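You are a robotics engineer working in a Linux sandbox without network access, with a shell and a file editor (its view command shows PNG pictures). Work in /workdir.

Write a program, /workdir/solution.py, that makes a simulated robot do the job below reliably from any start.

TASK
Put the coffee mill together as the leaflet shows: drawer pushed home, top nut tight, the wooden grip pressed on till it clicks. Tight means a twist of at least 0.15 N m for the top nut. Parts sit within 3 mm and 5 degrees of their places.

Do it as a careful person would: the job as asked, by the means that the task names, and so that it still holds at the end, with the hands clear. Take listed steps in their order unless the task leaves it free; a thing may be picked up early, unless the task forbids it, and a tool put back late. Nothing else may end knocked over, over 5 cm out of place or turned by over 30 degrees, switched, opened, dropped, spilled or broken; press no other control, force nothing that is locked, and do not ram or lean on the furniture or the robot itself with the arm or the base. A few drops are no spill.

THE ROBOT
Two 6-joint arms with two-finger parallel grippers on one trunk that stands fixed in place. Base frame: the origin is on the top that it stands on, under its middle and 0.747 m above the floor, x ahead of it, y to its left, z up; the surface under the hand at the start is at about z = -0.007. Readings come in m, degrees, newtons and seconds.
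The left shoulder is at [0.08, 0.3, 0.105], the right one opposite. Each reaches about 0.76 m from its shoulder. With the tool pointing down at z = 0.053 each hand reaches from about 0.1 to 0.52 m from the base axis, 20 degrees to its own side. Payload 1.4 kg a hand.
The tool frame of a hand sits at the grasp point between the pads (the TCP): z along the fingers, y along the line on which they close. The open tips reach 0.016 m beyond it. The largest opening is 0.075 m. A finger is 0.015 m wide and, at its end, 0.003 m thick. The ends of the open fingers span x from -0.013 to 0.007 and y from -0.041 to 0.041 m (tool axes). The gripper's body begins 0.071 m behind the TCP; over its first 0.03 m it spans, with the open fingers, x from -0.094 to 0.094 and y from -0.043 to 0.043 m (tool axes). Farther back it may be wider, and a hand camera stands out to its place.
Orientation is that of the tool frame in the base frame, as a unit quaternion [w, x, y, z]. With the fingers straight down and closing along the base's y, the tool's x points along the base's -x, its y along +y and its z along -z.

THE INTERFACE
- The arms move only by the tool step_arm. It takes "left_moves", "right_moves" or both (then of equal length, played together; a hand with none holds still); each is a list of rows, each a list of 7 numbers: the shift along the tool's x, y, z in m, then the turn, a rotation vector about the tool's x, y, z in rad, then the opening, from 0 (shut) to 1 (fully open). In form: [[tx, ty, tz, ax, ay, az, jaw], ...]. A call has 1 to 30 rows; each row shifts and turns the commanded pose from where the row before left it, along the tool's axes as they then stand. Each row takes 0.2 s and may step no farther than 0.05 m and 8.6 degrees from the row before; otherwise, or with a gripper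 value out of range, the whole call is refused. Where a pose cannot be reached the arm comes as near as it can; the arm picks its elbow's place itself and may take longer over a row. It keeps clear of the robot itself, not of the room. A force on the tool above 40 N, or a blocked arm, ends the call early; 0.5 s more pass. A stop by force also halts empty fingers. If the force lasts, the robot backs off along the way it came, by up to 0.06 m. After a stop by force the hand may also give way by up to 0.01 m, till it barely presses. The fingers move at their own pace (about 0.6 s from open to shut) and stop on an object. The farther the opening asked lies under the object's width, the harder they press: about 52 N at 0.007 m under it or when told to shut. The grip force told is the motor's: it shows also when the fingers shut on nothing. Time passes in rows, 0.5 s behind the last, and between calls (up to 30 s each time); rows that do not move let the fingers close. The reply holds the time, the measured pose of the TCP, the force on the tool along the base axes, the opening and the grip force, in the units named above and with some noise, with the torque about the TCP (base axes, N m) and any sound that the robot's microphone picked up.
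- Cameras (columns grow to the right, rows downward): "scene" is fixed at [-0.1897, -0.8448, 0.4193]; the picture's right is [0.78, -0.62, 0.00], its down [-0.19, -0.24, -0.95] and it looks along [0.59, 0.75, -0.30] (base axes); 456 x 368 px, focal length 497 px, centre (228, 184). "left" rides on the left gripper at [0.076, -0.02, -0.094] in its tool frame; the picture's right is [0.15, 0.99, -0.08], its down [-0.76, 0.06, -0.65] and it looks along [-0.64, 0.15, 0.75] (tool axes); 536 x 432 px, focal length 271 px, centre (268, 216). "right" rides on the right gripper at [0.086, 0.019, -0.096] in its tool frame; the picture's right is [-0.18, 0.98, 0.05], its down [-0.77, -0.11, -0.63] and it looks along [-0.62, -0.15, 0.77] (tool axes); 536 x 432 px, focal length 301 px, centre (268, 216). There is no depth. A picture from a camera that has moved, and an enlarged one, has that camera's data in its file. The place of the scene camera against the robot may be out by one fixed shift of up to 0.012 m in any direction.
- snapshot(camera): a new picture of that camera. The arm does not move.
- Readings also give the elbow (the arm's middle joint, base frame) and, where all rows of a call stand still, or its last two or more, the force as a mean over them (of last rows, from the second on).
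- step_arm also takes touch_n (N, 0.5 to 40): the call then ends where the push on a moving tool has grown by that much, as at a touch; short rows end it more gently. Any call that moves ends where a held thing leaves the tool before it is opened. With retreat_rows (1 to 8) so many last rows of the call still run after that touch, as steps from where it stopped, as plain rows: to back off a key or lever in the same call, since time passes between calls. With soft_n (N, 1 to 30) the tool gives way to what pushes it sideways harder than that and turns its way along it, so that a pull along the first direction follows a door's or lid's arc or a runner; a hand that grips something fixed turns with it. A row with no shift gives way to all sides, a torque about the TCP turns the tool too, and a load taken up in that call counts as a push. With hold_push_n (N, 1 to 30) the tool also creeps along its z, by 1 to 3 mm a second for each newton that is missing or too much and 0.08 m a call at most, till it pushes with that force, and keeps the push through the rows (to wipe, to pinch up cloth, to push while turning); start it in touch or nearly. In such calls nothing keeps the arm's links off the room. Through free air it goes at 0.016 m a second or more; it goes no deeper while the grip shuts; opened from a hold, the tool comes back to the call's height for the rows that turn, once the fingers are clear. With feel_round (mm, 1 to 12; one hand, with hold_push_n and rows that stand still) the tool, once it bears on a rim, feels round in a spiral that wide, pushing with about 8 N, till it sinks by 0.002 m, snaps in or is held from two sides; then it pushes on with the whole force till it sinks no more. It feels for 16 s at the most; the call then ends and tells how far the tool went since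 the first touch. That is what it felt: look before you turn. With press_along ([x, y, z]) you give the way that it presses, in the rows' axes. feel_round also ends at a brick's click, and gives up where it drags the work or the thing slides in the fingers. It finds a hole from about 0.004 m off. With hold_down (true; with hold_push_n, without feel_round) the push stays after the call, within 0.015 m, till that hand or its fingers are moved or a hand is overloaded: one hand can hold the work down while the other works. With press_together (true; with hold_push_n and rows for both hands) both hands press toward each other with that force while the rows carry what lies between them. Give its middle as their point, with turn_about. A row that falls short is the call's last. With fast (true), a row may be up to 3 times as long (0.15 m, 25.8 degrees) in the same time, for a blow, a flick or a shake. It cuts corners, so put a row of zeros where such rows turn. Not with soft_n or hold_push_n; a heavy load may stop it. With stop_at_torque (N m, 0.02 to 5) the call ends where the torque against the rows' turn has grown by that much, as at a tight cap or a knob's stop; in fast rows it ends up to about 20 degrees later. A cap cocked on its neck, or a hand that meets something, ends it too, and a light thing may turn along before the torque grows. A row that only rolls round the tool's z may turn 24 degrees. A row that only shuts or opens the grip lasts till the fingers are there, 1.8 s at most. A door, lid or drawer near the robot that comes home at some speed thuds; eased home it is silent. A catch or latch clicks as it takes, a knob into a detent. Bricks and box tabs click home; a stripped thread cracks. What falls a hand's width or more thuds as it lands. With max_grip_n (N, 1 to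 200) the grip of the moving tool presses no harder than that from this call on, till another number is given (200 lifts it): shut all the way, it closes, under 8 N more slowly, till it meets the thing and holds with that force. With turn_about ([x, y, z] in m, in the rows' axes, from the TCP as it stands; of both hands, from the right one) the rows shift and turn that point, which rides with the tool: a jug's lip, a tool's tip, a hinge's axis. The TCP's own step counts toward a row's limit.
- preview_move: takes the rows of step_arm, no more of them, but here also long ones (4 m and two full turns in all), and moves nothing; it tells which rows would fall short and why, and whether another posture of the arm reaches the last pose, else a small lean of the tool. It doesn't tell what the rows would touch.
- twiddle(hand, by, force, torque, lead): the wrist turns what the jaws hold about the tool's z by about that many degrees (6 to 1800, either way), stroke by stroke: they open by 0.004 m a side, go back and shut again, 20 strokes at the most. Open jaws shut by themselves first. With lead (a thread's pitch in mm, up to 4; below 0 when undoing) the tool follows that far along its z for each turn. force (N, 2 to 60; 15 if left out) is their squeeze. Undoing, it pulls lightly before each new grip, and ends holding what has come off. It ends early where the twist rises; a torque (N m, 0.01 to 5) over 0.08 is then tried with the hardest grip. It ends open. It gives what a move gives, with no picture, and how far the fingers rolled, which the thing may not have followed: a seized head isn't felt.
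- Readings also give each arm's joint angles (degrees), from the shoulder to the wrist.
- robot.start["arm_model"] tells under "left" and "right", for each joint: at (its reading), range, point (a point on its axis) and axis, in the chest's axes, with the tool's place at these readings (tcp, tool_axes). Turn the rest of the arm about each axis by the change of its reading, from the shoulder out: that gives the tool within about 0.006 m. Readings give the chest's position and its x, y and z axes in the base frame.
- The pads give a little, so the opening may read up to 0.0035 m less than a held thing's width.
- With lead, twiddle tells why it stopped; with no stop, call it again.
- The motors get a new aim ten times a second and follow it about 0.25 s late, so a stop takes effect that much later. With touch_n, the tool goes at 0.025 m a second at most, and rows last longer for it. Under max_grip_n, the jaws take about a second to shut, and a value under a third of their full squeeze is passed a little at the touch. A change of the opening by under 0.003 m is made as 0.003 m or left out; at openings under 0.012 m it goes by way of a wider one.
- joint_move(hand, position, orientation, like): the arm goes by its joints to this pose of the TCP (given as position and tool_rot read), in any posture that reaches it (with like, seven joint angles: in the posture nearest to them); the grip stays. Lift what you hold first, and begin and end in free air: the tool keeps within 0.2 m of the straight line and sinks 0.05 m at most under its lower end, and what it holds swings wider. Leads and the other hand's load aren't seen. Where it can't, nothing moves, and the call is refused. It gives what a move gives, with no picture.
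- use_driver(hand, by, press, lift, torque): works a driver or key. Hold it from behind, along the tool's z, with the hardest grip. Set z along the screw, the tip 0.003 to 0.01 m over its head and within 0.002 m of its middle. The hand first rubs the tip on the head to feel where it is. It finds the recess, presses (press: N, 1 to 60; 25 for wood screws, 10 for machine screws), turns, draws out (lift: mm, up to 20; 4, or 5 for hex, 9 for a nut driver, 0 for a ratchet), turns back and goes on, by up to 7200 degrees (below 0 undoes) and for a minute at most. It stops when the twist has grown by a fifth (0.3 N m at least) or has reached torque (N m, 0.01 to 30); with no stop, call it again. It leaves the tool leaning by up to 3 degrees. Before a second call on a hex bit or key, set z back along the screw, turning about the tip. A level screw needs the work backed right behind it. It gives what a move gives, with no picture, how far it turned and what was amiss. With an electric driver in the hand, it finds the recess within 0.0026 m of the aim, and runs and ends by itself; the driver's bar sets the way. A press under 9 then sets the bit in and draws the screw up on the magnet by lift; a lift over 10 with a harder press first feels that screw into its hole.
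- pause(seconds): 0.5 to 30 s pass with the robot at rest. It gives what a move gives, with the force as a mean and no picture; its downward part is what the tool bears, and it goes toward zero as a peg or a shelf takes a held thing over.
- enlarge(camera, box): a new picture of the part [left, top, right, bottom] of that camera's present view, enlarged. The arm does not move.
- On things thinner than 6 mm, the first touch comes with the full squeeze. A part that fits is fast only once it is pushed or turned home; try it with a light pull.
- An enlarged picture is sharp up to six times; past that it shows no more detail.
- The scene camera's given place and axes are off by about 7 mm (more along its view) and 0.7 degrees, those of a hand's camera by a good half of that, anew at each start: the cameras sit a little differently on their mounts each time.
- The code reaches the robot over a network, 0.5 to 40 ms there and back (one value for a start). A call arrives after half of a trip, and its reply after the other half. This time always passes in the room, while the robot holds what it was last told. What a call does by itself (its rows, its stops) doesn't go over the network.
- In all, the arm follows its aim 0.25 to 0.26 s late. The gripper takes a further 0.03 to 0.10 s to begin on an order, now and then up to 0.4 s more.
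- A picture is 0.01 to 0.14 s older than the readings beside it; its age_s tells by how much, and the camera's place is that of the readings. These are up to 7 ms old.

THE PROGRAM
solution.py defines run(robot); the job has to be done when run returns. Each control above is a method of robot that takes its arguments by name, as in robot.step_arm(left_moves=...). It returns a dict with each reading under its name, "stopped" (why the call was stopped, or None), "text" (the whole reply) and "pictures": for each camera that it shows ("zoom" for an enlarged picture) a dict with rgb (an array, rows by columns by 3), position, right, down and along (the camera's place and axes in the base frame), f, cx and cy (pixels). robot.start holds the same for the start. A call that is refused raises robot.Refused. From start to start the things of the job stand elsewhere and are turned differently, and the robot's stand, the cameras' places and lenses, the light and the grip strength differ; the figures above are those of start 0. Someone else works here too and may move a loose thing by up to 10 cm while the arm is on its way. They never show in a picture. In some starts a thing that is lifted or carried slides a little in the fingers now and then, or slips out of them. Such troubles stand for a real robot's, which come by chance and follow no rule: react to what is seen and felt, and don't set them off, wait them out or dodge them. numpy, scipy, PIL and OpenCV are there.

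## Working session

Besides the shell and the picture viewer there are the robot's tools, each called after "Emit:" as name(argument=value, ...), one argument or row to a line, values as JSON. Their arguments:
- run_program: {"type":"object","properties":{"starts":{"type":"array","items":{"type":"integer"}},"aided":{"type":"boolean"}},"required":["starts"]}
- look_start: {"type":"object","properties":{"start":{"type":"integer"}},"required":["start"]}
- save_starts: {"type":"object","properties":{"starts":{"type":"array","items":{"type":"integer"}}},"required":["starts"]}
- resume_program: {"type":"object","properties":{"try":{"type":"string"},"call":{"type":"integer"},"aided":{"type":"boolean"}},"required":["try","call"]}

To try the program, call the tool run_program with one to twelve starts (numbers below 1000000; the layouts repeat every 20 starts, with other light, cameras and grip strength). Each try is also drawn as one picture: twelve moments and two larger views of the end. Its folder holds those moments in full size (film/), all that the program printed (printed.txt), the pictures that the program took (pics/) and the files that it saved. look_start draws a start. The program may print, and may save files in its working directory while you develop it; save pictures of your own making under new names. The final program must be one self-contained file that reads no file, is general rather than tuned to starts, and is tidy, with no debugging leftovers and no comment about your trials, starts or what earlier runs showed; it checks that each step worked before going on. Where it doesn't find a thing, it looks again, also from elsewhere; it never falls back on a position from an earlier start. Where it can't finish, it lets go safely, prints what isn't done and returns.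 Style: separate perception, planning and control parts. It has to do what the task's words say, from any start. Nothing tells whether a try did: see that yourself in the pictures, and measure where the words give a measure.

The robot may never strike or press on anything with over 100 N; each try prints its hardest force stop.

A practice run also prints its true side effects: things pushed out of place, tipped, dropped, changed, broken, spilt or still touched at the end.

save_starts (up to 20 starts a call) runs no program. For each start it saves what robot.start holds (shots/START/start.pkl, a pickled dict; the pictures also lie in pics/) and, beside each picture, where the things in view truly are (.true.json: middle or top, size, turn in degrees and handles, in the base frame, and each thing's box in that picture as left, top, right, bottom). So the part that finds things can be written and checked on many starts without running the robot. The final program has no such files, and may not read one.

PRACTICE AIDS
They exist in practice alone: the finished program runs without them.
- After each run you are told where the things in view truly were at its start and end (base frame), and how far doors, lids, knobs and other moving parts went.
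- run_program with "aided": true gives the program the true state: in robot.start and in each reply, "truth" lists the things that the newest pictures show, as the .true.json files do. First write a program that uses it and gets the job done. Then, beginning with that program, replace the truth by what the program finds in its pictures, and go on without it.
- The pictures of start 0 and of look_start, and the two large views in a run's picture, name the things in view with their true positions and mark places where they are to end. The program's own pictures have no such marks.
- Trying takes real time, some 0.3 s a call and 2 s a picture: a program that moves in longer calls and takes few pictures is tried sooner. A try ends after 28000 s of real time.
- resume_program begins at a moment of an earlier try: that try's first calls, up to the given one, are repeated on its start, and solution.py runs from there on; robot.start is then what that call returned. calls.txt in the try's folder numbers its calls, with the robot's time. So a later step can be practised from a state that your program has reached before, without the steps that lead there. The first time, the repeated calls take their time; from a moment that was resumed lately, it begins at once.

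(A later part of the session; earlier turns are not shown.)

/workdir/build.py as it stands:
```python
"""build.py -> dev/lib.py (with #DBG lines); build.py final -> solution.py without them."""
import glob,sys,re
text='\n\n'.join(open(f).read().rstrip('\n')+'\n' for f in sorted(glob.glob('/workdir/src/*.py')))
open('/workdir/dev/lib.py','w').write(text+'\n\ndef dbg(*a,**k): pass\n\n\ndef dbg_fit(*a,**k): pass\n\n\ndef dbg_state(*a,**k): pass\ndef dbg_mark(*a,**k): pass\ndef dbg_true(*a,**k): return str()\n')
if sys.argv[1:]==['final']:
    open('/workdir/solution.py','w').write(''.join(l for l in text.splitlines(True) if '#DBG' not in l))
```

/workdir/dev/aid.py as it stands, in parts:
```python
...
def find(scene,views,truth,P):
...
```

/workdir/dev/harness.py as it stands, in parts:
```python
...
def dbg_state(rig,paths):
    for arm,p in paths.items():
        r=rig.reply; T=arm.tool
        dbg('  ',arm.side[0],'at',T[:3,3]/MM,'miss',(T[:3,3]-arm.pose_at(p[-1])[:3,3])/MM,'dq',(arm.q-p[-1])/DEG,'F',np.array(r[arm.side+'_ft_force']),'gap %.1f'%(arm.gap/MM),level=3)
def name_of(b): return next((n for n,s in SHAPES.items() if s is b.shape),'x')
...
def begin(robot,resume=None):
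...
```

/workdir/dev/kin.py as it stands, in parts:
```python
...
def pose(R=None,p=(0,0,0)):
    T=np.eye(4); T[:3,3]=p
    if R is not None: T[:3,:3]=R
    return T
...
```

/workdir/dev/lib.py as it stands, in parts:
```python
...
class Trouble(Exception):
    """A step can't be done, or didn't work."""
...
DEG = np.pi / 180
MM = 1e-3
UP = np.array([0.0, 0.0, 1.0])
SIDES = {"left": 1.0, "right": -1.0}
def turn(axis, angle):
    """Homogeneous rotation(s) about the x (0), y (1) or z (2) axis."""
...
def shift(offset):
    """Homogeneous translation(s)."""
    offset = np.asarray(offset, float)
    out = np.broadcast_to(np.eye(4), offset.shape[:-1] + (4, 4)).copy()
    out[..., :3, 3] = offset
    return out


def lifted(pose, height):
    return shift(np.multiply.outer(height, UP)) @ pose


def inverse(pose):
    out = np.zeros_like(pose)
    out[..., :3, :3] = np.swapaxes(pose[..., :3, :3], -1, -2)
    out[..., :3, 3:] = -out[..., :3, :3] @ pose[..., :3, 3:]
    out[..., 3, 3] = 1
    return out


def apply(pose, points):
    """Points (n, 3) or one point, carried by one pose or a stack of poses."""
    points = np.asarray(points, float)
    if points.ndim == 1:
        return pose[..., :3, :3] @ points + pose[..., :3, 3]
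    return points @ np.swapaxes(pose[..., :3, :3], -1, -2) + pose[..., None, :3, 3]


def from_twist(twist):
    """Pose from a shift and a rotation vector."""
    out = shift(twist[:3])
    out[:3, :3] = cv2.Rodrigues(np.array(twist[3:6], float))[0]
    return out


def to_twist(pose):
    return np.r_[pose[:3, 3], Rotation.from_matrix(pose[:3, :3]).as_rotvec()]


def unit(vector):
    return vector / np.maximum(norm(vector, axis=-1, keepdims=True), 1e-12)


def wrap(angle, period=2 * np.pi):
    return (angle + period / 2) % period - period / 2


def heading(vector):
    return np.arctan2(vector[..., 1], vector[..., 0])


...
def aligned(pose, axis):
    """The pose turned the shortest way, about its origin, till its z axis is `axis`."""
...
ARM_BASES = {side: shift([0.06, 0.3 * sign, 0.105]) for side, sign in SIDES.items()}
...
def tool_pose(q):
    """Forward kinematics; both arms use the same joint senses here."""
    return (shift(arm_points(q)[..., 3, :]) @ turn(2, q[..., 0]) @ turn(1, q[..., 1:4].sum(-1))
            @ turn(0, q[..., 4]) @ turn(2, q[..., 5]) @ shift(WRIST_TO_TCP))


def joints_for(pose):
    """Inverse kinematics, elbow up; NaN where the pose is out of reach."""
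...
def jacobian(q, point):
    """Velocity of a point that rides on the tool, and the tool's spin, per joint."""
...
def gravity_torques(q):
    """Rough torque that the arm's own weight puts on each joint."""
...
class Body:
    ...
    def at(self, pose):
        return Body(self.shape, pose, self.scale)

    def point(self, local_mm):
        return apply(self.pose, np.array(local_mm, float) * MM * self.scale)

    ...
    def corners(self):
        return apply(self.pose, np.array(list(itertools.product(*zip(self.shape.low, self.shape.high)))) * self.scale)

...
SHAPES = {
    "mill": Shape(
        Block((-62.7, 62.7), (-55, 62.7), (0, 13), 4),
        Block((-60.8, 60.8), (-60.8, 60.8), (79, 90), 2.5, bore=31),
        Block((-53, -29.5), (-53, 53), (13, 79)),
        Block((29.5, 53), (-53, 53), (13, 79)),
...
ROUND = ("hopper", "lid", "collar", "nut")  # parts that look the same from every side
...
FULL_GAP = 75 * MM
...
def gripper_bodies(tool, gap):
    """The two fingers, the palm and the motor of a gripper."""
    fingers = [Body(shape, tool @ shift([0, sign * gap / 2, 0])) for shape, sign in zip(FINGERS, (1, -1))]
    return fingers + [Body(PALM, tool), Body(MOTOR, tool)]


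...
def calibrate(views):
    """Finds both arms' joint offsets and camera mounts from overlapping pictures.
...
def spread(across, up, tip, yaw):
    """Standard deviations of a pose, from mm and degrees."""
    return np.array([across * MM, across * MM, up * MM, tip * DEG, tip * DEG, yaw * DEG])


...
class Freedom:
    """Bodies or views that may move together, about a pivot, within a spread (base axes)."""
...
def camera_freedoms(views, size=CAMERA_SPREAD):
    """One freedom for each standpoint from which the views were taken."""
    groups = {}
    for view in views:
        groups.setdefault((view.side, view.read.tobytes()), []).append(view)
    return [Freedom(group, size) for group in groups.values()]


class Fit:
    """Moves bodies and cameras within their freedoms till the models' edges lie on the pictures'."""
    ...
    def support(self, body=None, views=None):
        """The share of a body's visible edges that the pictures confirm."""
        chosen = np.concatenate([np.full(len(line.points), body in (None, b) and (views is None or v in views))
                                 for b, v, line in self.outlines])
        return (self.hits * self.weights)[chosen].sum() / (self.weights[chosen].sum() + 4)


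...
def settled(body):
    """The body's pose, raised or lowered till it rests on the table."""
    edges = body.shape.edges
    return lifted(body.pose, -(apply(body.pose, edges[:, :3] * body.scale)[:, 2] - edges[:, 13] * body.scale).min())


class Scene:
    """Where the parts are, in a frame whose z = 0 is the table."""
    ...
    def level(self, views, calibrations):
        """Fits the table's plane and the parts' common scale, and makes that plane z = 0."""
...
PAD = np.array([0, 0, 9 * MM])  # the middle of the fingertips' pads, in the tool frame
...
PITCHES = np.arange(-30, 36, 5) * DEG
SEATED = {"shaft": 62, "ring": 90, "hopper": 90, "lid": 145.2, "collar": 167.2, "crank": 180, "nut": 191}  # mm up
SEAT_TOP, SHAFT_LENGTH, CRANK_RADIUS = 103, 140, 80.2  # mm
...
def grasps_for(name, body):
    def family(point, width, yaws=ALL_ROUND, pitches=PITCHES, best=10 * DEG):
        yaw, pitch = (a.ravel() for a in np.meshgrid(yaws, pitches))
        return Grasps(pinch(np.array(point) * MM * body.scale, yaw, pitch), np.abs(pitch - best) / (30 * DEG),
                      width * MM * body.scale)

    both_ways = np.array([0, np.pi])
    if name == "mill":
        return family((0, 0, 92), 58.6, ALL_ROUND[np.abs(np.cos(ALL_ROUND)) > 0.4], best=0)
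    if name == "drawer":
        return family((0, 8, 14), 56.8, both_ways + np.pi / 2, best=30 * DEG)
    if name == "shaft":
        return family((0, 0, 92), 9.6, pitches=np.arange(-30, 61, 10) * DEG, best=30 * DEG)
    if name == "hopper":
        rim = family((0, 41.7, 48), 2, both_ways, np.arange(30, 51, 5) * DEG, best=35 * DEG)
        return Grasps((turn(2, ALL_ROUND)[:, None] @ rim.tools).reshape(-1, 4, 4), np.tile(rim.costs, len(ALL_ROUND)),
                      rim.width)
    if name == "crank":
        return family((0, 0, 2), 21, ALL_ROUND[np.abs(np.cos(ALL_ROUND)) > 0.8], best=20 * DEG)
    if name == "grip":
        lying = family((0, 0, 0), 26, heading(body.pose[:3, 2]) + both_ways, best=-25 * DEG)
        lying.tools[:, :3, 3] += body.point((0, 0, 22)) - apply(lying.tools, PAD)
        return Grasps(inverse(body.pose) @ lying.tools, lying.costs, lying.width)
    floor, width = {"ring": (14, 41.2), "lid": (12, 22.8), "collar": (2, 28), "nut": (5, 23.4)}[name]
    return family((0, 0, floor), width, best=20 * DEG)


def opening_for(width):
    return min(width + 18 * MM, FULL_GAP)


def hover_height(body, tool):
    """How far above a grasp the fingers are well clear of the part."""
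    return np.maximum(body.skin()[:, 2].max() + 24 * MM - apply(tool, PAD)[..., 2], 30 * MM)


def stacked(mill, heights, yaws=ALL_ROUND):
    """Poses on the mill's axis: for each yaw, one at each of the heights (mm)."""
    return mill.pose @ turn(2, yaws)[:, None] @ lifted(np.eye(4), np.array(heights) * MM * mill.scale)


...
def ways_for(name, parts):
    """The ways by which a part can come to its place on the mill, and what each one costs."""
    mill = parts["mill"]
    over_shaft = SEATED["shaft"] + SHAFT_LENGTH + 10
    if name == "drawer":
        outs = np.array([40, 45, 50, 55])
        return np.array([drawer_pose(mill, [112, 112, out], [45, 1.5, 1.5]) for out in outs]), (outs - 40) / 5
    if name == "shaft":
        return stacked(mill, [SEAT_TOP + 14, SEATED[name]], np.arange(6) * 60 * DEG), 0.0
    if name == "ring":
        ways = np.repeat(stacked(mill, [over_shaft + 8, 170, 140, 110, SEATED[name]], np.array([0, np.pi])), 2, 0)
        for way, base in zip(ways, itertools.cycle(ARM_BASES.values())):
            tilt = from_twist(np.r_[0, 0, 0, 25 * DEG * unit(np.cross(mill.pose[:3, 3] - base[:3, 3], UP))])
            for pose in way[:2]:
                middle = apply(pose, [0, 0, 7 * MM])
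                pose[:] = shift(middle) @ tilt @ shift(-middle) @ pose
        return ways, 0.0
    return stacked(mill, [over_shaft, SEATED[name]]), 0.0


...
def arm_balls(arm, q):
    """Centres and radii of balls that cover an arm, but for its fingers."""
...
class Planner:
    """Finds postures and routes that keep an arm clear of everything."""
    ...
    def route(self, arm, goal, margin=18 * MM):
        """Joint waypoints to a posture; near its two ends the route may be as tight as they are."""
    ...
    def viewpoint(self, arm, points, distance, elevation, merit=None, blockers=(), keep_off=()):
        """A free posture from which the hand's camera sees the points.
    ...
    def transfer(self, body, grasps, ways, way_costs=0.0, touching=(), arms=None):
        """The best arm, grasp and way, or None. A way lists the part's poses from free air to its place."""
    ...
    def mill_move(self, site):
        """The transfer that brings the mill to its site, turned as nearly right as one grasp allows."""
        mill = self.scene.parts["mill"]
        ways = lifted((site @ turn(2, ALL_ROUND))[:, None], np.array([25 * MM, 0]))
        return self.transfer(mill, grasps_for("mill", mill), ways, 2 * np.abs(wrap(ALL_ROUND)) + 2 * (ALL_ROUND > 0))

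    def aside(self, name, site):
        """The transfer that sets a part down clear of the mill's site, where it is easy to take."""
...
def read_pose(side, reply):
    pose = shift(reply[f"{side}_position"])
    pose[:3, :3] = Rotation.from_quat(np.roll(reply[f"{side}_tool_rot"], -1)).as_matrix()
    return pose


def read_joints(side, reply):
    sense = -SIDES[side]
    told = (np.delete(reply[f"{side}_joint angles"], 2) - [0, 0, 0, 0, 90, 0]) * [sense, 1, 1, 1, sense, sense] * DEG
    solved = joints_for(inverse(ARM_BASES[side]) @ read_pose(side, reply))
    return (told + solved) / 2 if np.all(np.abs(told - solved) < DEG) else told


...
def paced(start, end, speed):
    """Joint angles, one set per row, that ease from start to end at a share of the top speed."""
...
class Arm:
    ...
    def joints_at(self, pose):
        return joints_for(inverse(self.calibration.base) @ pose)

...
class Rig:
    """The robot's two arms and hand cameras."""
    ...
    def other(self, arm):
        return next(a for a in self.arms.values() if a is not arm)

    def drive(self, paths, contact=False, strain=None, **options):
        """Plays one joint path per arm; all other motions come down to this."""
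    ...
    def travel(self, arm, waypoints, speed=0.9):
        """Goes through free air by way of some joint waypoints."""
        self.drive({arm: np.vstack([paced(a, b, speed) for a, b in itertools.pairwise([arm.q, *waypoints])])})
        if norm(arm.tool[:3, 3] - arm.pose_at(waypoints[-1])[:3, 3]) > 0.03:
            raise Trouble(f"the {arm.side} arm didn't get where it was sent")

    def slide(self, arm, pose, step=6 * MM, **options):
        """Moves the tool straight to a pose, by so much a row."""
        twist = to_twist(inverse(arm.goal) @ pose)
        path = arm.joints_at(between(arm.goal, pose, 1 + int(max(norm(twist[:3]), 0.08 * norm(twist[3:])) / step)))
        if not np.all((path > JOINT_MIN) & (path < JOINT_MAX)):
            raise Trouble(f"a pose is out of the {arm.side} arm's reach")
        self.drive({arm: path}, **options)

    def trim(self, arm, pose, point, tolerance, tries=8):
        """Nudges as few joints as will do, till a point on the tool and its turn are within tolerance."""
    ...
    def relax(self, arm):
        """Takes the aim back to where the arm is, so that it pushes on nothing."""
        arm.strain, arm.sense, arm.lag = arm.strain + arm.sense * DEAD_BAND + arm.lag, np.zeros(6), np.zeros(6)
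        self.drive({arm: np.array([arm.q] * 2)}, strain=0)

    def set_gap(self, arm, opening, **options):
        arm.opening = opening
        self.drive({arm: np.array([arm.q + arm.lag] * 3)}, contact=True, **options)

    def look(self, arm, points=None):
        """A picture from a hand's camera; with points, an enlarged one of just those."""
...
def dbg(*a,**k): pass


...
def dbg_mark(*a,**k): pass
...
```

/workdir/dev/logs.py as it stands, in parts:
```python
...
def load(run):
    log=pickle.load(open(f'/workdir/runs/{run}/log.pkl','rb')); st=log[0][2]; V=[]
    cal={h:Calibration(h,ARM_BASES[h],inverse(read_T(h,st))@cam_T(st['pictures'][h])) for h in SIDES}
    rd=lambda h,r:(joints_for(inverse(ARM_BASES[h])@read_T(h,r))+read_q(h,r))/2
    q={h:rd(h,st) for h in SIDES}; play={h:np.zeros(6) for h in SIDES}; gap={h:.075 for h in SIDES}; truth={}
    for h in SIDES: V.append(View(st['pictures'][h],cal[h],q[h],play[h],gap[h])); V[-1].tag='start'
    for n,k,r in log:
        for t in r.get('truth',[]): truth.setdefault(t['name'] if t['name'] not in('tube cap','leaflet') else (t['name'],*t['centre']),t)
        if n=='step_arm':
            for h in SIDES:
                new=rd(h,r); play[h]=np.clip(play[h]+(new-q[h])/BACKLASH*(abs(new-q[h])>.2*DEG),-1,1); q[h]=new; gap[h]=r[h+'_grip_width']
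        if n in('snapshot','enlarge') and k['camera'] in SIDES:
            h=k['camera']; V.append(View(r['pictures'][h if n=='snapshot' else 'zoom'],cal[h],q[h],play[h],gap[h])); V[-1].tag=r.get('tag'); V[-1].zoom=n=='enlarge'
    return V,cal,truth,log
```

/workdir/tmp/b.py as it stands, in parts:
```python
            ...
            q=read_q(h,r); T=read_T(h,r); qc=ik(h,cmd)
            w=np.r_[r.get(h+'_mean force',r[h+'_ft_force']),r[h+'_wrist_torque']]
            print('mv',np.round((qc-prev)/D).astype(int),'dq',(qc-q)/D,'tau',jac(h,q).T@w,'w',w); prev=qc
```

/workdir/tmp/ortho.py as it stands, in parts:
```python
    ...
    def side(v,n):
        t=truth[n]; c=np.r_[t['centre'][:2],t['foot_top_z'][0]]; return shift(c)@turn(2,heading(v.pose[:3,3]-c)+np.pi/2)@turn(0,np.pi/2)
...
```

```bash
cd /workdir && python3 - <<'E'
p='/workdir/src/48_grasps.py'; s=open(p).read()
s=s.replace('''    return stacked(mill, [over_shaft, SEATED[name]]), 0.0
''','''    if name == "crank":
        yaws = wrap(heading((inverse(mill.pose) @ parts["shaft"].pose)[:3, 0]) + np.arange(6) * 60 * DEG)
        return stacked(mill, [over_shaft, SEATED[name]], yaws), 0.0
    if name == "grip":
        yaw = heading((inverse(mill.pose) @ parts["crank"].pose)[:3, 0])
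        pin = mill.at(mill.pose @ turn(2, yaw) @ shift([CRANK_RADIUS * MM * mill.scale, 0, 0]))
        return stacked(pin, [SEATED["crank"] + 37, SEATED[name]]), 0.0
    return stacked(mill, [over_shaft, SEATED[name]]), 0.0
''').replace('"nut": 191}','"nut": 191, "grip": 188}')
open(p,'w').write(s)
E
cat > src/42_tracking.py <<'E'
# ---------------------------------------------------------------------------
# Perception: close looks
# ---------------------------------------------------------------------------

def yaw_spread(body, degrees):
    return 0 if any(body.shape is SHAPES[name] for name in ROUND) else degrees


def refit_loose(scene, body, views):
    """Refines the pose of a part on the table; returns how well the pictures confirm it."""
    bodies = [body, scene.parts["holder"]] if body is scene.parts["shaft"] else [body]
    freedoms = [Freedom(bodies, spread(2.5, 0.6, 0.3, yaw_spread(body, 3)), body.corners().mean(0))]
    if len(bodies) > 1:
        freedoms.append(Freedom([body], spread(0.5, 0.5, 1, 8)))
    return Fit(bodies, views, freedoms, scene.parts.values()).run().support(body)


def refit_held(scene, arm, views, targets=(), slack=1.0):
    """Refines how a part sits in the hand, and where the things that it goes onto are from that hand."""
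    held = arm.load
    freedoms = [Freedom([held], slack * spread(1.2, 1.2, 2, yaw_spread(held, 2)), apply(arm.tool, PAD))]
    if targets:
        freedoms.append(Freedom(scene.stack, spread(1.5, 1, 0.3, 0.7), held.pose[:3, 3]))
    if scene.parts["shaft"] in targets:
        freedoms.append(Freedom([scene.parts["shaft"]], spread(0.3, 0.3, 1, 3)))
    freedoms += camera_freedoms([view for view in views if view.side != arm.side], spread(1.2, 1.2, 0.2, 0.2))
    fit = Fit([held, *targets], views, freedoms, scene.stack + gripper_bodies(arm.tool, arm.gap)).run()
    arm.hold = inverse(arm.tool) @ held.pose
    return fit
E
cat > src/70_job.py <<'E'
SURVEY = np.array([
    [0, 0, 80, 75, 0, 0], [40, -25, 100, 80, 15, 80], [35, -25, 110, 80, -50, 100], [5, -10, 105, 75, -40, 105],
    [5, -30, 115, 75, -60, 100], [-50, -20, 65, 80, -30, 105], [-65, -20, 110, 75, -60, 75], [-25, -10, 95, 45, 0, 0],
    [60, -15, 95, 75, 10, -65], [50, -20, 75, 80, -5, -105], [45, -35, 110, 75, -5, -110], [55, -30, 105, 80, 20, -90],
    [40, -10, 95, 75, 40, -95], [50, 15, 70, 75, 45, -105], [40, -5, 45, 75, 60, -105], [-5, 10, 75, 80, 50, -100],
    [-5, -15, 90, 80, 60, -100], [-20, -35, 110, 75, 50, -100], [-25, -25, 100, 80, 15, -105],
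    [15, -35, 120, 80, 30, -105], [50, -35, 125, 65, 60, -90], [45, 0, 100, 40, 50, -100]]) * DEG


def mirrored(arm, q):
    """The left arm's joint angles, or their mirror image for the right arm."""
    sign = SIDES[arm.side]
    return q * [sign, 1, 1, 1, sign, sign]


class Job:
    def __init__(self, robot):
        self.rig, self.scene = Rig(robot), Scene()
        self.arms, self.parts = list(self.rig.arms.values()), self.scene.parts
        self.planner = Planner(self.scene, self.arms)

    def survey(self):
        rig, views = self.rig, []
        views += [rig.look(arm) for arm in self.arms]
        rig.drive({arm: paced(arm.q, arm.joints_at(lifted(arm.tool, 0.035) @ turn(1, -4 * DEG)), 0.9) for arm in self.arms})
        for count, q in enumerate(SURVEY):
            for arm in self.arms:
                arm.opening = FULL_GAP * (count < 2)
            rig.drive({arm: paced(arm.q, mirrored(arm, q), 0.95) for arm in self.arms})
            views += [rig.look(arm) for arm in self.arms]
        return views, calibrate(views)

    def go(self, arm, q):
        self.rig.travel(arm, self.planner.route(arm, q))

    def watch(self, transfer, body):
        """Takes the idle arm out of the way, to where its camera sees the part's place from another side."""
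        arm, helper = transfer.arm, self.rig.other(transfer.arm)
        tools = np.concatenate([[body.pose], transfer.stations]) @ transfer.grasp
        q = arm.joints_at(tools)
        swept = arm_balls(arm, np.vstack([np.linspace(q[0], q[1], 6), q[2:]]))[0].reshape(-1, 3)
        points = transfer.stations[:, :3, 3]
        own = unit((tools[-1] @ arm.calibration.mount)[:3, 3] - points[-1])
        helper.opening = 0
        self.go(helper, self.planner.viewpoint(helper, points, 0.27, 25 * DEG, lambda d: -4 * (d @ own) ** 2,
                                               keep_off=swept))

    def take(self, name, transfer):
        rig, arm, body = self.rig, transfer.arm, self.parts[name]
        dbg("take", name, arm.side, transfer.cost, arm.joints_at(np.concatenate([[body.pose], transfer.stations[[0, -1]]]) @ transfer.grasp).ravel() / DEG)  #DBG
        self.watch(transfer, body)
        height = hover_height(body, body.pose @ transfer.grasp)
        arm.opening = opening_for(transfer.width)
        self.go(arm, arm.joints_at(lifted(body.pose @ transfer.grasp, height)))
        if refit_loose(self.scene, body, [rig.look(arm, body.corners())]) < 0.3:
            raise Trouble(f"the {name} isn't where it was")
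        tool = body.pose @ transfer.grasp
        pad = apply(tool, PAD)
        rig.trim(arm, lifted(tool, height - 5 * MM), pad + (height - 5 * MM) * UP, spread(2, 4, 2, 2))
        rig.slide(arm, lifted(tool, 3 * MM))
        rig.trim(arm, tool, pad, spread(1, 1, 1, 1))
        rig.set_gap(arm, 0)
        dbg("gap", arm.gap / MM, transfer.width / MM)  #DBG
        if not -4.5 * MM < arm.gap - transfer.width < 2.5 * MM:
            raise Trouble(f"the fingers missed the {name}")
        arm.load, arm.hold = body, inverse(arm.tool) @ body.pose
        arm.hold[1, 3] -= apply(inverse(arm.tool), pad)[1]
        rig.slide(arm, lifted(arm.tool, height))
        if refit_held(self.scene, arm, [rig.look(arm, body.corners())]).support() < 0.25:
            raise Trouble(f"the {name} isn't in the hand")

    def sight(self, arm, points, targets):
        views = [self.rig.look(a, points) for a in self.arms]
        return refit_held(self.scene, arm, views, [self.parts[name] for name in targets])

    def bring(self, arm, pose, point, tolerance):
        """Trims the held part to a pose; the tolerance holds at a point (mm) of the part."""
        self.rig.trim(arm, pose @ inverse(arm.hold), arm.load.at(pose).point(point), tolerance)

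    def release(self, arm):
        rig, body = self.rig, arm.load
        rig.relax(arm)
        arm.load = None
        rig.set_gap(arm, opening_for(arm.gap - 4 * MM))
        rig.slide(arm, lifted(arm.tool, hover_height(body, arm.tool)), step=10 * MM)

    def carry(self, name, transfer):
        rig, arm, body = self.rig, transfer.arm, self.parts[name]
        self.take(name, transfer)
        self.go(arm, arm.joints_at(transfer.stations[0] @ transfer.grasp))
        self.bring(arm, lifted(transfer.stations[-1], 8 * MM), (0, 0, 0), spread(3, 3, 1.5, 2))
        rig.slide(arm, lifted(transfer.stations[-1], -3 * MM) @ inverse(arm.hold), step=3 * MM, contact=True)
        self.release(arm)
        body.pose = settled(body.at(aligned(body.pose, transfer.stations[-1][:3, 2])))
        refit_loose(self.scene, body, [rig.look(arm, body.corners())])
E
cat > dev/t.py <<'E'
import harness as H, aid
from lib import *
from harness import dbg,dbg_mark,rel
def start(robot,resume=None):
    P,job=H.begin(robot,resume)
    if job is None:
        job=Job(P); views,pts=job.survey(); aid.find(job.scene,views,P.truth,pts)
        job.scene.level(views,[a.calibration for a in job.arms]); job.scene.stack.append(job.parts['mill']); dbg_mark(job,'surveyed')
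    return P,job
E
cat > solution.py <<'E'
import sys; sys.path.insert(0,'/workdir/dev')
from t import *
def run(robot):
    P,job=start(robot)
    site,way=job.planner.site()
    for n in way: job.carry(n,job.planner.aside(n,site)); dbg_mark(job,n)
    job.carry('mill',job.planner.mill_move(site)); dbg_mark(job,'mill')
E
python3 build.py
```

```text
(no output)
```

Emit:
run_program(
  starts=[6],
  aided=true,
)

```text
start 6: the program ran to its end; ended at 148 s after 119 calls; force stops 0; side effects: none; picture: runs/015_start6/film.png
truly, at the start (base frame, m): mill body middle [0.405, -0.061, 0.05], turned 104.0 degrees; mill drawer middle [0.291, 0.072, 0.016], turned 104.0 degrees; burr shaft middle [0.437, -0.176, 0.074], turned -90.0 degrees; ring burr middle [0.29, -0.121, 0.009], turned 105.0 degrees; copper hopper middle [0.425, 0.227, 0.029], turned 52.0 degrees; hopper lid middle [0.427, 0.08, 0.01], turned -22.0 degrees; thrust collar middle [0.228, -0.128, 0.004], turned -95.0 degrees; crank middle [0.354, -0.302, 0.013], turned -141.0 degrees; top nut middle [0.199, -0.227, 0.008], turned 174.0 degrees; crank grip middle [0.128, -0.162, 0.011], turned -174.0 degrees; tube cap middle [0.397, 0.321, 0.007], turned -55.0 degrees; tube cap middle [0.301, 0.371, 0.007], turned -130.0 degrees; burr holder middle [0.437, -0.176, 0.011], turned -82.0 degrees; tube cap middle [0.394, 0.44, 0.007], turned -88.0 degrees; tube cap middle [0.329, 0.438, 0.007], turned -88.0 degrees; tube cap middle [0.469, 0.464, 0.007], turned -58.0 degrees
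truly, at the end (base frame, m): mill body middle [0.275, 0.009, 0.05], turned 179.0 degrees; mill drawer middle [0.15, 0.141, 0.016], turned 134.0 degrees; burr shaft middle [0.437, -0.176, 0.074], turned -90.0 degrees; ring burr middle [0.29, -0.121, 0.009], turned 105.0 degrees; copper hopper middle [0.425, 0.227, 0.029], turned 52.0 degrees; hopper lid middle [0.427, 0.08, 0.01], turned -22.0 degrees; thrust collar middle [0.228, -0.128, 0.004], turned -95.0 degrees; crank middle [0.354, -0.302, 0.013], turned -141.0 degrees; top nut middle [0.199, -0.227, 0.008], turned 174.0 degrees; crank grip middle [0.128, -0.162, 0.011], turned -174.0 degrees; burr holder middle [0.437, -0.176, 0.011], turned -82.0 degrees; leaflet middle [0.627, -0.018, 0.123], turned -88.0 degrees; tube cap middle [0.397, 0.321, 0.007], turned -55.0 degrees; tube cap middle [0.301, 0.371, 0.007], turned -130.0 degrees; tube cap middle [0.217, 0.402, 0.007], turned -45.0 degrees
```

```bash
cd /workdir && grep -n -A100 "MARK surveyed" runs/015_start6/log.txt | cut -c1-190 | sed 's/  */ /g'; grep TEXT runs/015_start6/log.txt | head
```

```text
80:69 63s MARK surveyed
81-69 63s site [270. 15. 0.] 180.00 cost 3.32 inf
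82-69 63s take drawer right 3.85 [60. 31.9 87.6 38.9 19.9 41.3 80. 31.2 81.6 42.2 15.7 31.7 80. 32.6 86.4 36.1 15.8 31.8]
83-70 83s l at [286.1 336.8 113.1] miss [ 0.3 0.9 -2.2] dq [-0.2 -0.6 0.1 -1. -0.8 -0.9] F [ 2.6 -2. 1.2] gap 0.0
84-72 92s r at [312.8 78.2 64.3] miss [ 1. -5. -2.1] dq [-0.3 -0.6 1.5 -0.7 0.3 -0.2] F [-3.4 -7.9 -1. ] gap 74.9
85-73 92s fit f0073_21_drawer drawer 0.94 | [-0.5 -0.5 0.7 -0.3 0.1 -0. ]
86-73 92s trim 0 [-1.6 4.6 -2.3 0. 0.3 0.2]
87-74 92s r at [311.6 81.4 62.3] miss [ 0.3 -1.4 0.5] dq [-0. -0.1 0.1 0.1 0.2 -0.3] F [-2.7 -7.8 -1.1] gap 74.9
88-74 92s trim 1 [-0.4 1.4 -0.3 0.3 0.4 -0.2]
89-75 94s r at [313. 86.1 38.7] miss [1.7 3.3 4.3] dq [ 0. 0.3 -1.4 0.7 0.1 0. ] F [ 1. -0.8 2.8] gap 74.9
90-75 94s trim 0 [-1.7 -3.4 -7.4 -0.3 0.2 -0. ]
91-76 94s r at [310.4 81.7 28.9] miss [-0.9 -1.1 -2.5] dq [-0. -0.1 0.6 -0.4 -0.1 0.1] F [-0.2 0.8 2.1] gap 74.9
92-76 94s trim 1 [ 0.9 1.1 2.5 0.2 -0.2 0.1]
93-77 95s r at [310.7 83. 28. ] miss [-0.4 0.2 -3.3] dq [ 0. 0.3 0.3 -0.4 -0.1 0.1] F [3.3 3.8 0.6] gap 74.9
94-77 95s trim 2 [ 0.6 -0.2 3.4 -0.1 -0. -0.1]
95-78 96s r at [310.2 81.6 26.4] miss [-0.8 -1.6 -4.9] dq [-0. 0.4 0.4 -0.2 -0. -0. ] F [3.9 5.3 0.5] gap 74.9
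96-78 96s trim 3 [ 1.1 1.2 5. 0.2 -0. -0.5]
97-79 97s r at [310.3 82.4 27.1] miss [-0.2 -0.1 -4.3] dq [ 0. 0.6 0. -0.2 -0.1 -0.2] F [ 2.6 5.4 -0.4] gap 74.9
98-79 97s trim 4 [ 1.1 0.3 4.3 -0.1 -0. -0.6]
99-80 98s r at [311.3 82.7 32.4] miss [ 0. -0.1 1.2] dq [-0. -0.1 -0. 0.1 0. -0. ] F [ 3.4 4.2 -0.4] gap 74.9
100-80 98s trim 5 [-0. 0. -1.2 -0.5 0.5 -0.3]
101-81 98s r at [311.7 82.5 32.5] miss [ 0.6 -0. 1.2] dq [-0. -0.1 -0.2 0.2 0.1 0. ] F [3.5 5.8 0. ] gap 74.9
102-81 98s trim 6 [-0.5 0.2 -1.2 -0.6 0.6 -0. ]
103-82 99s r at [311.8 82.9 32.6] miss [0.4 0.6 1.3] dq [ 0. 0. -0.3 0.2 0.1 -0.2] F [4. 5.4 0. ] gap 74.9
104-82 99s trim 7 [-0.6 -0.2 -1.3 -0.7 0.7 -0. ]
105-83 100s r at [312.3 83.3 32.3] miss [1. 1.1 0.7] dq [-0. -0. -0.1 -0.3 0.1 0. ] F [4.3 6.1 0.9] gap 74.9
106-84 101s r at [312.8 83. 32. ] miss [ 0.5 -0.3 -0.3] dq [-0.1 0. 0. 0. -0. 0.2] F [2.4 5.3 1.1] gap 56.6
107-84 101s gap 56.60 56.64
108-85 103s r at [311.7 81.5 62.2] miss [-1. -1.5 -5.5] dq [ 0. 0.2 0.8 -0.5 0. 0.1] F [-0.5 -0.1 -3.3] gap 56.6
109-86 103s fit f0086_22_drawer drawer 0.94 | [ 0.6 0.1 0.5 0.3 -0.1 -0. ]
110-87 105s r at [162.3 159. 70.8] miss [ 1.3 -2.8 10.1] dq [-0.3 -1.5 0.2 0.6 -0. 0.1] F [-0.5 -8.6 -2.1] gap 56.6
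111-87 105s trim 0 [ -0.5 3.5 -31.9 0.2 -0.1 -0.2]
112-88 106s r at [161.6 158.6 37.9] miss [-0.9 -2. -1.2] dq [ 0.1 0.4 -0.6 1.1 0. -0.3] F [0.3 0.8 0.3] gap 56.6
113-88 106s trim 1 [ 0.3 4.2 1.1 0.9 -0.3 -0.6]
114-89 107s r at [162.5 165. 39.9] miss [0.5 2.7 0.9] dq [ 0. -0. 0. -0.7 0. -0.1] F [ 0.1 -0.4 0.9] gap 56.6
115-89 107s trim 2 [-0.7 -3. -1.1 -0.7 -0.1 -0.4]
116-90 107s r at [162.1 163.9 39.4] miss [0.2 1.6 0.4] dq [-0. 0. -0. -0.3 -0. 0.2] F [-0.1 -1.9 0.6] gap 56.6
117-90 107s trim 3 [-0.3 -1.7 -0.5 -0.5 -0.3 -0.1]
118-91 109s r at [162.5 162.3 31.8] miss [ 0.9 -0.2 3.9] dq [-0.1 -0.6 0.1 0.1 0. 0. ] F [0.3 0. 3.8] gap 56.6
119-92 110s r at [162.7 162.8 32.6] miss [0.1 0.5 0.8] dq [-0. -0. -0.1 0. -0. -0.1] F [-0.1 -0.6 -0.1] gap 56.6
120-93 111s r at [162.8 162.7 32.6] miss [ 0.2 -0. 0. ] dq [-0. 0. -0. -0. -0. -0.1] F [1. 0.8 0.6] gap 70.5
121-94 112s r at [163.4 163.5 58.5] miss [ 0.6 0.8 -9.7] dq [-0. 1.2 0.2 -0.6 -0. 0. ] F [-0.5 0.2 -2.8] gap 70.5
122-95 112s fit f0095_23_drawer drawer 0.96 | [ 0.6 -0.5 1. -0.2 0. -0. ]
123-95 112s MARK drawer
124-95 112s take mill left 0.83 [-43.9 39.4 56.1 63.3 13.2 28.9 -58.3 10.2 91.3 65.2 -20.6 -55.9 -58.4 10.2 96.9 59.6 -20.6 -55.9]
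125-96 117s r at [ 248.3 -172.2 130. ] miss [ 0.2 -1.2 6.9] dq [-0.6 -0.7 -0.9 1. -0.4 0.1] F [1.9 1. 2.2] gap 0.0
126-98 127s l at [404.5 -47.8 148.5] miss [2.7 2.8 9.9] dq [ 0.5 -0.6 -1.1 0.6 -0. -0. ] F [-5.7 6.5 -3.1] gap 75.0
127-99 127s fit f0099_24_mill mill 0.77 | [ 0.1 -0.1 0.8 0.1 0.1 0. ]
128-99 127s trim 0 [ -2.7 -2.9 -14.1 0.8 0.8 -0.5]
129-100 128s l at [401.5 -50. 133.1] miss [-0.3 0.5 -1.3] dq [-0. 0.2 -0.1 0.2 -0.1 0. ] F [2.3 0.1 2.7] gap 75.0
130-100 128s trim 1 [ 0.4 -0.8 1.5 -0.2 -0.1 0. ]
131-101 129s l at [401.6 -49.6 108.5] miss [-0.3 1.3 -4.1] dq [ 0. 0.6 -0.2 0.5 -0.1 0.3] F [ 7.6 -6. 4. ] gap 75.0
132-101 129s trim 0 [ 0.4 -1.4 1.1 -0.7 -0.4 0.2]
133-102 130s l at [403.5 -51.6 108.5] miss [ 1.2 -0.9 -1.1] dq [-0. -0. 0.3 -0.6 -0. 0.2] F [ 6.7 -5. 2.4] gap 75.0
134-102 130s trim 1 [-1.6 0.7 1. -0.1 -0. 0. ]
135-103 131s l at [403.4 -51.7 108.3] miss [ 1.2 -1.1 -1.3] dq [ 0. -0. 0.4 -0.8 0. 0. ] F [ 7.4 -5.5 3.1] gap 75.0
136-103 131s trim 2 [-1.5 0.9 1.3 0.1 0.1 -0.2]
137-104 132s l at [403.5 -51.8 108.4] miss [ 1.3 -1.3 -1.1] dq [-0. 0.4 -0.5 -0. -0.1 -0.1] F [ 7.8 -5.8 3.1] gap 75.0
138-104 132s trim 3 [-1.6 1. 1.1 0.1 0.2 -0.3]
139-105 132s l at [401.4 -50.1 108.3] miss [-0.7 0.5 -1.1] dq [ 0. -0.2 0.6 -0.3 0. -0.1] F [ 8.6 -7. 4.1] gap 75.0
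140-105 132s trim 4 [ 0.4 -0.7 1.2 0.1 -0. -0.4]
141-106 133s l at [401.4 -50. 108.2] miss [-0.6 0.5 -1.2] dq [0. 0.1 0.1 0.1 0. 0. ] F [ 4.2 -1.3 -0.8] gap 75.0
142-106 133s trim 5 [ 0.5 -0.8 1.3 0.1 -0. -0.4]
143-107 134s l at [401.6 -50.2 110.5] miss [-0.4 0.4 1.1] dq [ 0. 0.1 -0.5 0.5 -0. -0. ] F [-1.9 4.5 -3.9] gap 75.0
144-107 134s trim 6 [ 0.3 -0.6 -1. 0.2 0.1 -0.4]
145-108 135s l at [401.2 -50.3 110.6] miss [-0.8 0.3 1.1] dq [ 0. 0. -0.3 0.4 0. -0.3] F [ 2. -1. -2.] gap 75.0
146-108 135s trim 7 [ 0.6 -0.5 -1.1 0.2 -0.1 -0.7]
147-109 135s l at [401.6 -50.2 110.6] miss [-0.4 0.4 1.1] dq [ 0. -0. -0.3 0.3 -0. -0.1] F [ 1.5 -0.2 -0.8] gap 75.0
148-110 137s l at [401.9 -50.1 110.2] miss [ 0.3 0.1 -0.4] dq [-0. 0.1 -0.1 0.1 -0. 0.3] F [2.1 0.1 0. ] gap 57.6
149-110 137s gap 57.60 58.43
150-111 138s l at [397.7 -45.8 129.6] miss [ -4.2 4.3 -10.5] dq [-0. -0. 2.1 0. 0. 0.4] F [ -7.7 7.7 -10.1] gap 57.6
151-112 138s fit f0112_25_mill mill 0.69 | [-0.3 -0.3 0.2 -0.3 0.1 -0. ]
152-113 142s l at [265.1 15. 125. ] miss [-1.1 0. -8.6] dq [ 0.1 0.7 0.9 -0.7 0.7 0.6] F [ 4. -5.5 -3.1] gap 57.6
153-113 142s trim 0 [ 2. -0.3 -7.8 -0.3 -0.9 0.6]
154-114 143s l at [264.8 17.1 117. ] miss [-1.1 1.2 -0.2] dq [-0. 0.2 -0.3 0.7 0.1 -0. ] F [ 4.8 -6.2 -2.4] gap 57.6
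155-114 143s trim 1 [ 1.7 -2.3 0.2 -0.3 -0.7 0. ]
156-115 144s l at [265.9 15.3 111.8] miss [ 0.6 -0.1 5.7] dq [-0.1 -0.6 -0.5 0.5 -0.5 -0.3] F [ 4. -6.2 0.2] gap 57.6
157-116 145s l at [266.1 15.5 111.7] miss [ 0.2 0.2 -0.2] dq [ 0.1 -0. 0.1 -0.1 0. 0.1] F [ 2.7 -4.1 -1.8] gap 57.6
158-117 147s l at [268.2 12.7 119. ] miss [ 2.1 -2.9 7.3] dq [ 0. -1.2 0. -0.9 -0.1 -0. ] F [ 0.7 -0.7 -2. ] gap 71.6
159-118 148s l at [273.9 8.2 162.6] miss [ 5.7 -4.4 13.6] dq [-0.1 -1.9 -0.1 -2. -1.1 -0.1] F [ 0. -0.6 -3.3] gap 71.6
160-119 148s fit f0119_26_mill mill 0.74 | [-0.7 0.3 1.4 0. -0.1 -0. ]
161-119 148s MARK mill
```

View /workdir/runs/015_start6/film.png

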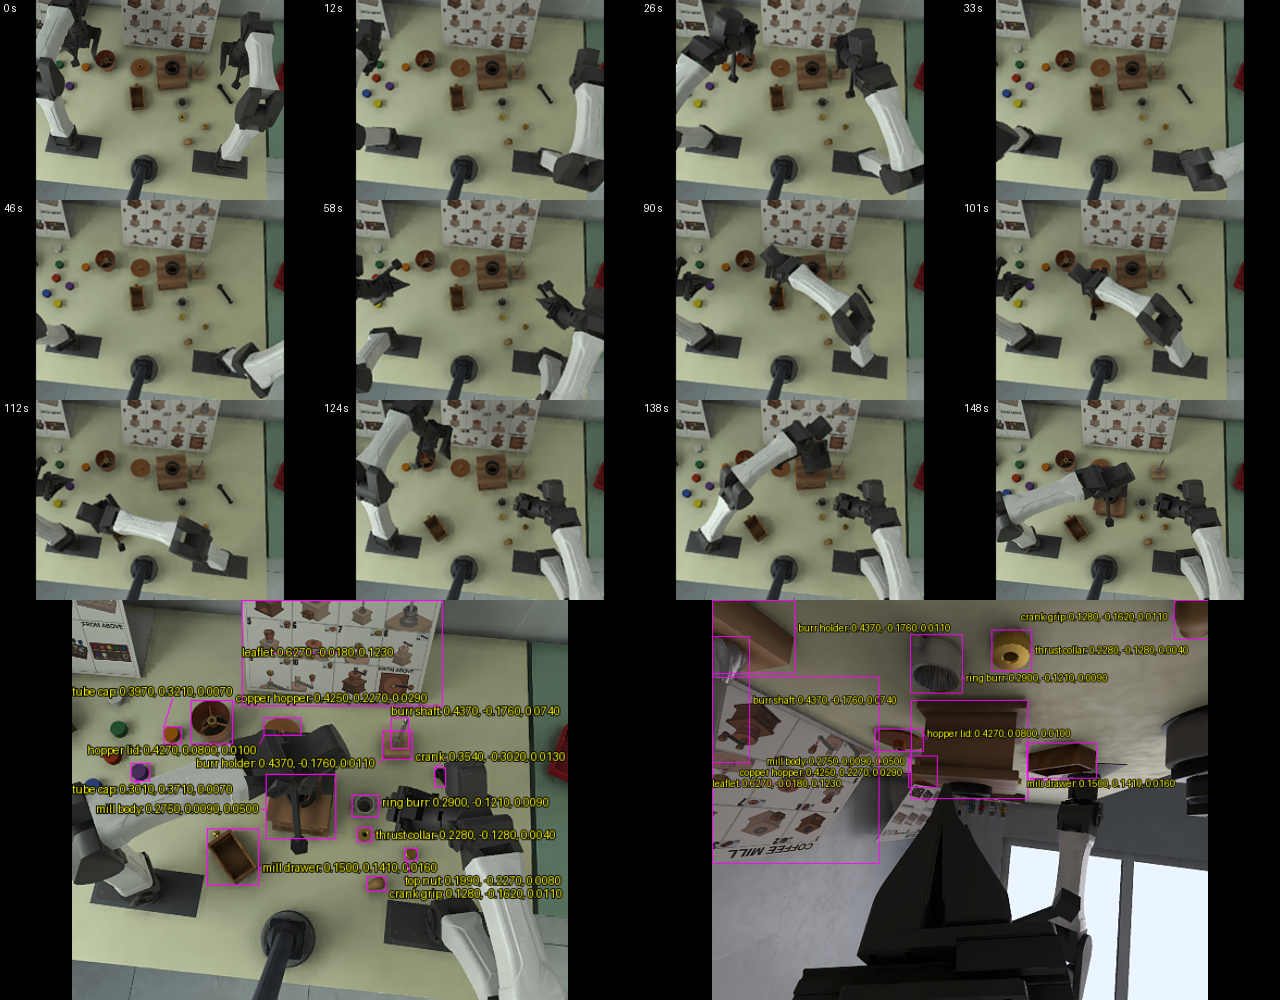

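```bash
cd /workdir && cat > tmp/fr.py <<'E'
from logs import *
from ex4 import SURVEY
for s in (6,8,13,16,1,9):
    log=pickle.load(open(f'/workdir/runs/009_start{s}/log.pkl','rb'))
    for h in SIDES:
        cmd=read_pose(h,log[0][2]); R=[]
        for n,k,r in log[1:]:
            if n!='step_arm': continue
            path=[]
            for w in k[h+'_moves']: cmd=cmd@from_twist(w[:6]); path.append(joints_for(inverse(ARM_BASES[h])@cmd))
            q=read_joints(h,r); W=np.r_[r[h+'_ft_force'],r[h+'_wrist_torque']]
            if len(path)>5 and len(path)<30: R.append((q,path[-1]-q,np.sign(path[-1]-path[0])*(abs(path[-1]-path[0])>4*DEG),jacobian(q,tool_pose(q)[:3,3]).T@W,gravity_torques(q)))
        q,lag,S,tau,g=map(np.array,zip(*R)); out=[]
        for j in range(6):
            m=S[:,j]!=0; A=np.c_[S[m,j],S[m,j]*abs(g[m,j]),g[m,j]] if j in(1,2,3) else np.c_[S[m,j],g[m,j]] if j else S[m,:1]
            A=np.c_[A,np.ones(m.sum())]
            c=np.linalg.lstsq(A,lag[m,j]/DEG)[0]; kp=np.polyfit(lag[:,j],-tau[:,j],1)
            out.append('%s~%.2f K%.0f~%.2f'%(c,np.std(A@c-lag[m,j]/DEG),kp[0],np.std(np.polyval(kp,lag[:,j])+tau[:,j])/abs(kp[0])/DEG))
        print(s,h[0],' '.join(out).replace('  ',' ').replace('0.','.'))
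print(g[:5])
E
./py tmp/fr.py
```

```text
6 l [.5 .11]~.30 K27~1.04 [ .5 -.01 .04 .21]~.27 K-27~.87 [ 2.25 -.24 .04 -.74]~.24 K58~.64 [ .26 .96 .56 -.17]~.15 K-1~78.77 [ 1.03 -.73 -.04]~.18 K-8~2.09 [ .53 -3.15 . ]~.37 K8~1.17
6 r [.42 .09]~.42 K23~1.48 [ .21 .17 -.05 .22]~.27 K-10~2.89 [ .44 .12 -.29 1.05]~.47 K60~.53 [ .18 .8  .3 -.22]~.25 K11~3.83 [ 1.1 -.72 .11]~.23 K-4~4.95 [ .5 -2.82  .09]~.31 K6~1.27
8 l [ .29 -.06]~.32 K19~1.80 [.37 .07 .02 . ]~.17 K-14~2.16 [-1.64 .53 .39 -2.12]~.27 K72~.40 [ .76 .49 .14 -.3 ]~.35 K12~3.50 [ .93 -1.04 -.14]~.26 K-6~2.71 [ .63 -11.89 -.06]~.34 K6~1.46
8 r [ .48 -.08]~.23 K26~1.37 [ .08 .09 .12 -.29]~.16 K-13~2.24 [ .43 .09 -.07 .38]~.30 K73~.45 [ .33 .92 .6 -.89]~.36 K7~6.16 [ 1.08 -.91 -.01]~.25 K-6~2.90 [ .61 -8.75 .17]~.44 K6~1.46
13 l [.41 .05]~.13 K39~.93 [ .27 .13 -.03 -.02]~.14 K-14~2.02 [ 1.56 -.11 -.41 1.96]~.23 K67~.42 [ .59 .5  .23 -.2 ]~.15 K10~4.26 [ 1.02 -1.08 -.07]~.23 K-2~9.46 [ .57 -4.94 .02]~.26 K8~1.09
13 r [ .44 -.06]~.15 K28~1.21 [ .43 .1  .01 -. ]~.11 K-1~2.41 [-.2  .24 -.16 .54]~.20 K74~.27 [ .83 .13 .06 -.08]~.22 K12~3.44 [ 1.05 -.76 .06]~.23 K-3~5.81 [ .56 -12.05  .15]~.21 K11~.89
16 l [ .34 -.11]~.14 K31~1.01 [ .27 .1 -.05 .13]~.21 K-7~4.48 [ 1.2 -.07 -.14 .39]~.29 K74~.35 [ .75 .2 -.13 .13]~.26 K9~4.13 [ 1.  -.7 -.18]~.15 K-6~2.79 [ .64 -4.31 -.17]~.24 K8~1.02
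16 r [ .38 -.01]~.14 K33~.99 [ .27 .13 -.04 .09]~.18 K-2~13.48 [ 1.98 -.2 -.37 1.61]~.31 K66~.48 [ .53 .64 -.24 -.04]~.24 K14~3.00 [ .92 -.62 .05]~.25 K-6~2.96 [ .66 -4.94 .04]~.25 K7~.97
1 l [ .3 -.08]~.30 K29~1.14 [ .25 .13 -.07 .16]~.19 K-4~6.65 [-1.83 .57 .24 -1.32]~.27 K69~.40 [ .51 .67 -.16 -.1 ]~.37 K8~5.07 [ 1.01 -.57 -.08]~.20 K-5~3.06 [ .53 -29.86 -.05]~.29 K7~1.40
1 r [.4 .25]~.20 K29~1.06 [ .33 .1 -.03 .24]~.21 K-10~2.66 [-.11 .21 -.14 .29]~.26 K73~.40 [ .25 .98 .35 -.23]~.24 K8~5.13 [ 1.  -.67 .2 ]~.20 K-6~2.44 [ .55 -1.9  .2 ]~.31 K9~1.03
9 l [ .33 -.03]~.29 K26~1.22 [ .16 .13 -.05 .29]~.25 K-16~1.70 [-3.14 .87 .65 -3.56]~.28 K56~.60 [ .51 .65 .38 -.36]~.52 K3~11.62 [ 1.04 -.93 -.06]~.22 K-4~4.07 [ .47 -23.62 -.11]~.41 K5~1.91
9 r [ .45 -.07]~.29 K15~2.22 [ .24 .12 .01 -.05]~.19 K-1~38.04 [-4.49 1.1  .66 -3.49]~.33 K71~.49 [ .78 .37 -.47 .19]~.37 K8~4.81 [ .97 -.24 .02]~.21 K-6~3.10 [ .61 -.91 . ]~.36 K8~1.16
[[ 0.    1.59  4.79  0.57  0.06  0.01]
 [ 0.    1.65  4.86  0.29 -0.3   0.  ]
 [ 0.    3.55  4.96  0.19 -0.27 -0.  ]
 [ 0.    0.89  3.54  1.02 -0.13  0.02]
 [ 0.    2.22  4.96  0.29 -0.33  0.01]]
```

```bash
cd /workdir && cat > dev/ex6.py <<'E'
import pickle
from lib import *
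def run(robot):
    st=robot.start; log=[]; rng=np.random.default_rng(0)
    cmd={h:inverse(ARM_BASES[h])@read_pose(h,st) for h in SIDES}
    def go(Q,n,tag):
        R={}
        for h in SIDES:
            Ts=[cmd[h],*tool_pose(np.linspace(joints_for(cmd[h]),Q[h],n+1)[1:])]; cmd[h]=Ts[-1]
            R[h+'_moves']=[[*map(float,to_twist(inverse(A)@B)),0] for A,B in zip(Ts,Ts[1:])]
        r=robot.step_arm(**R,fast=n==1)
        log.append((tag,n,[(Q[h],read_joints(h,r),np.r_[r[h+'_ft_force'],r[h+'_wrist_torque']]) for h in SIDES]))
    for q in ([0,10,80,65,0,0],[-10,-30,120,60,0,0],[-30,0,95,55,20,50],[-40,20,65,65,0,0],[-30,0,90,70,-25,-90],[0,35,55,50,0,0],[0,5,95,30,0,0]):
        Q={h:np.array(q)*DEG*[s,1,1,1,s,s] for h,s in SIDES.items()}; go(Q,28,'go')
        for k in range(24): go({h:Q[h]+rng.uniform(-2.6,2.6,6)*DEG for h in SIDES},(1,5)[k%2],'small')
    pickle.dump(log,open('log.pkl','wb'))
E
cp solution.py tmp/sol_a.py; echo "import sys; sys.path.insert(0,'/workdir/dev'); from ex6 import run" > solution.py
```

```text
(no output)
```

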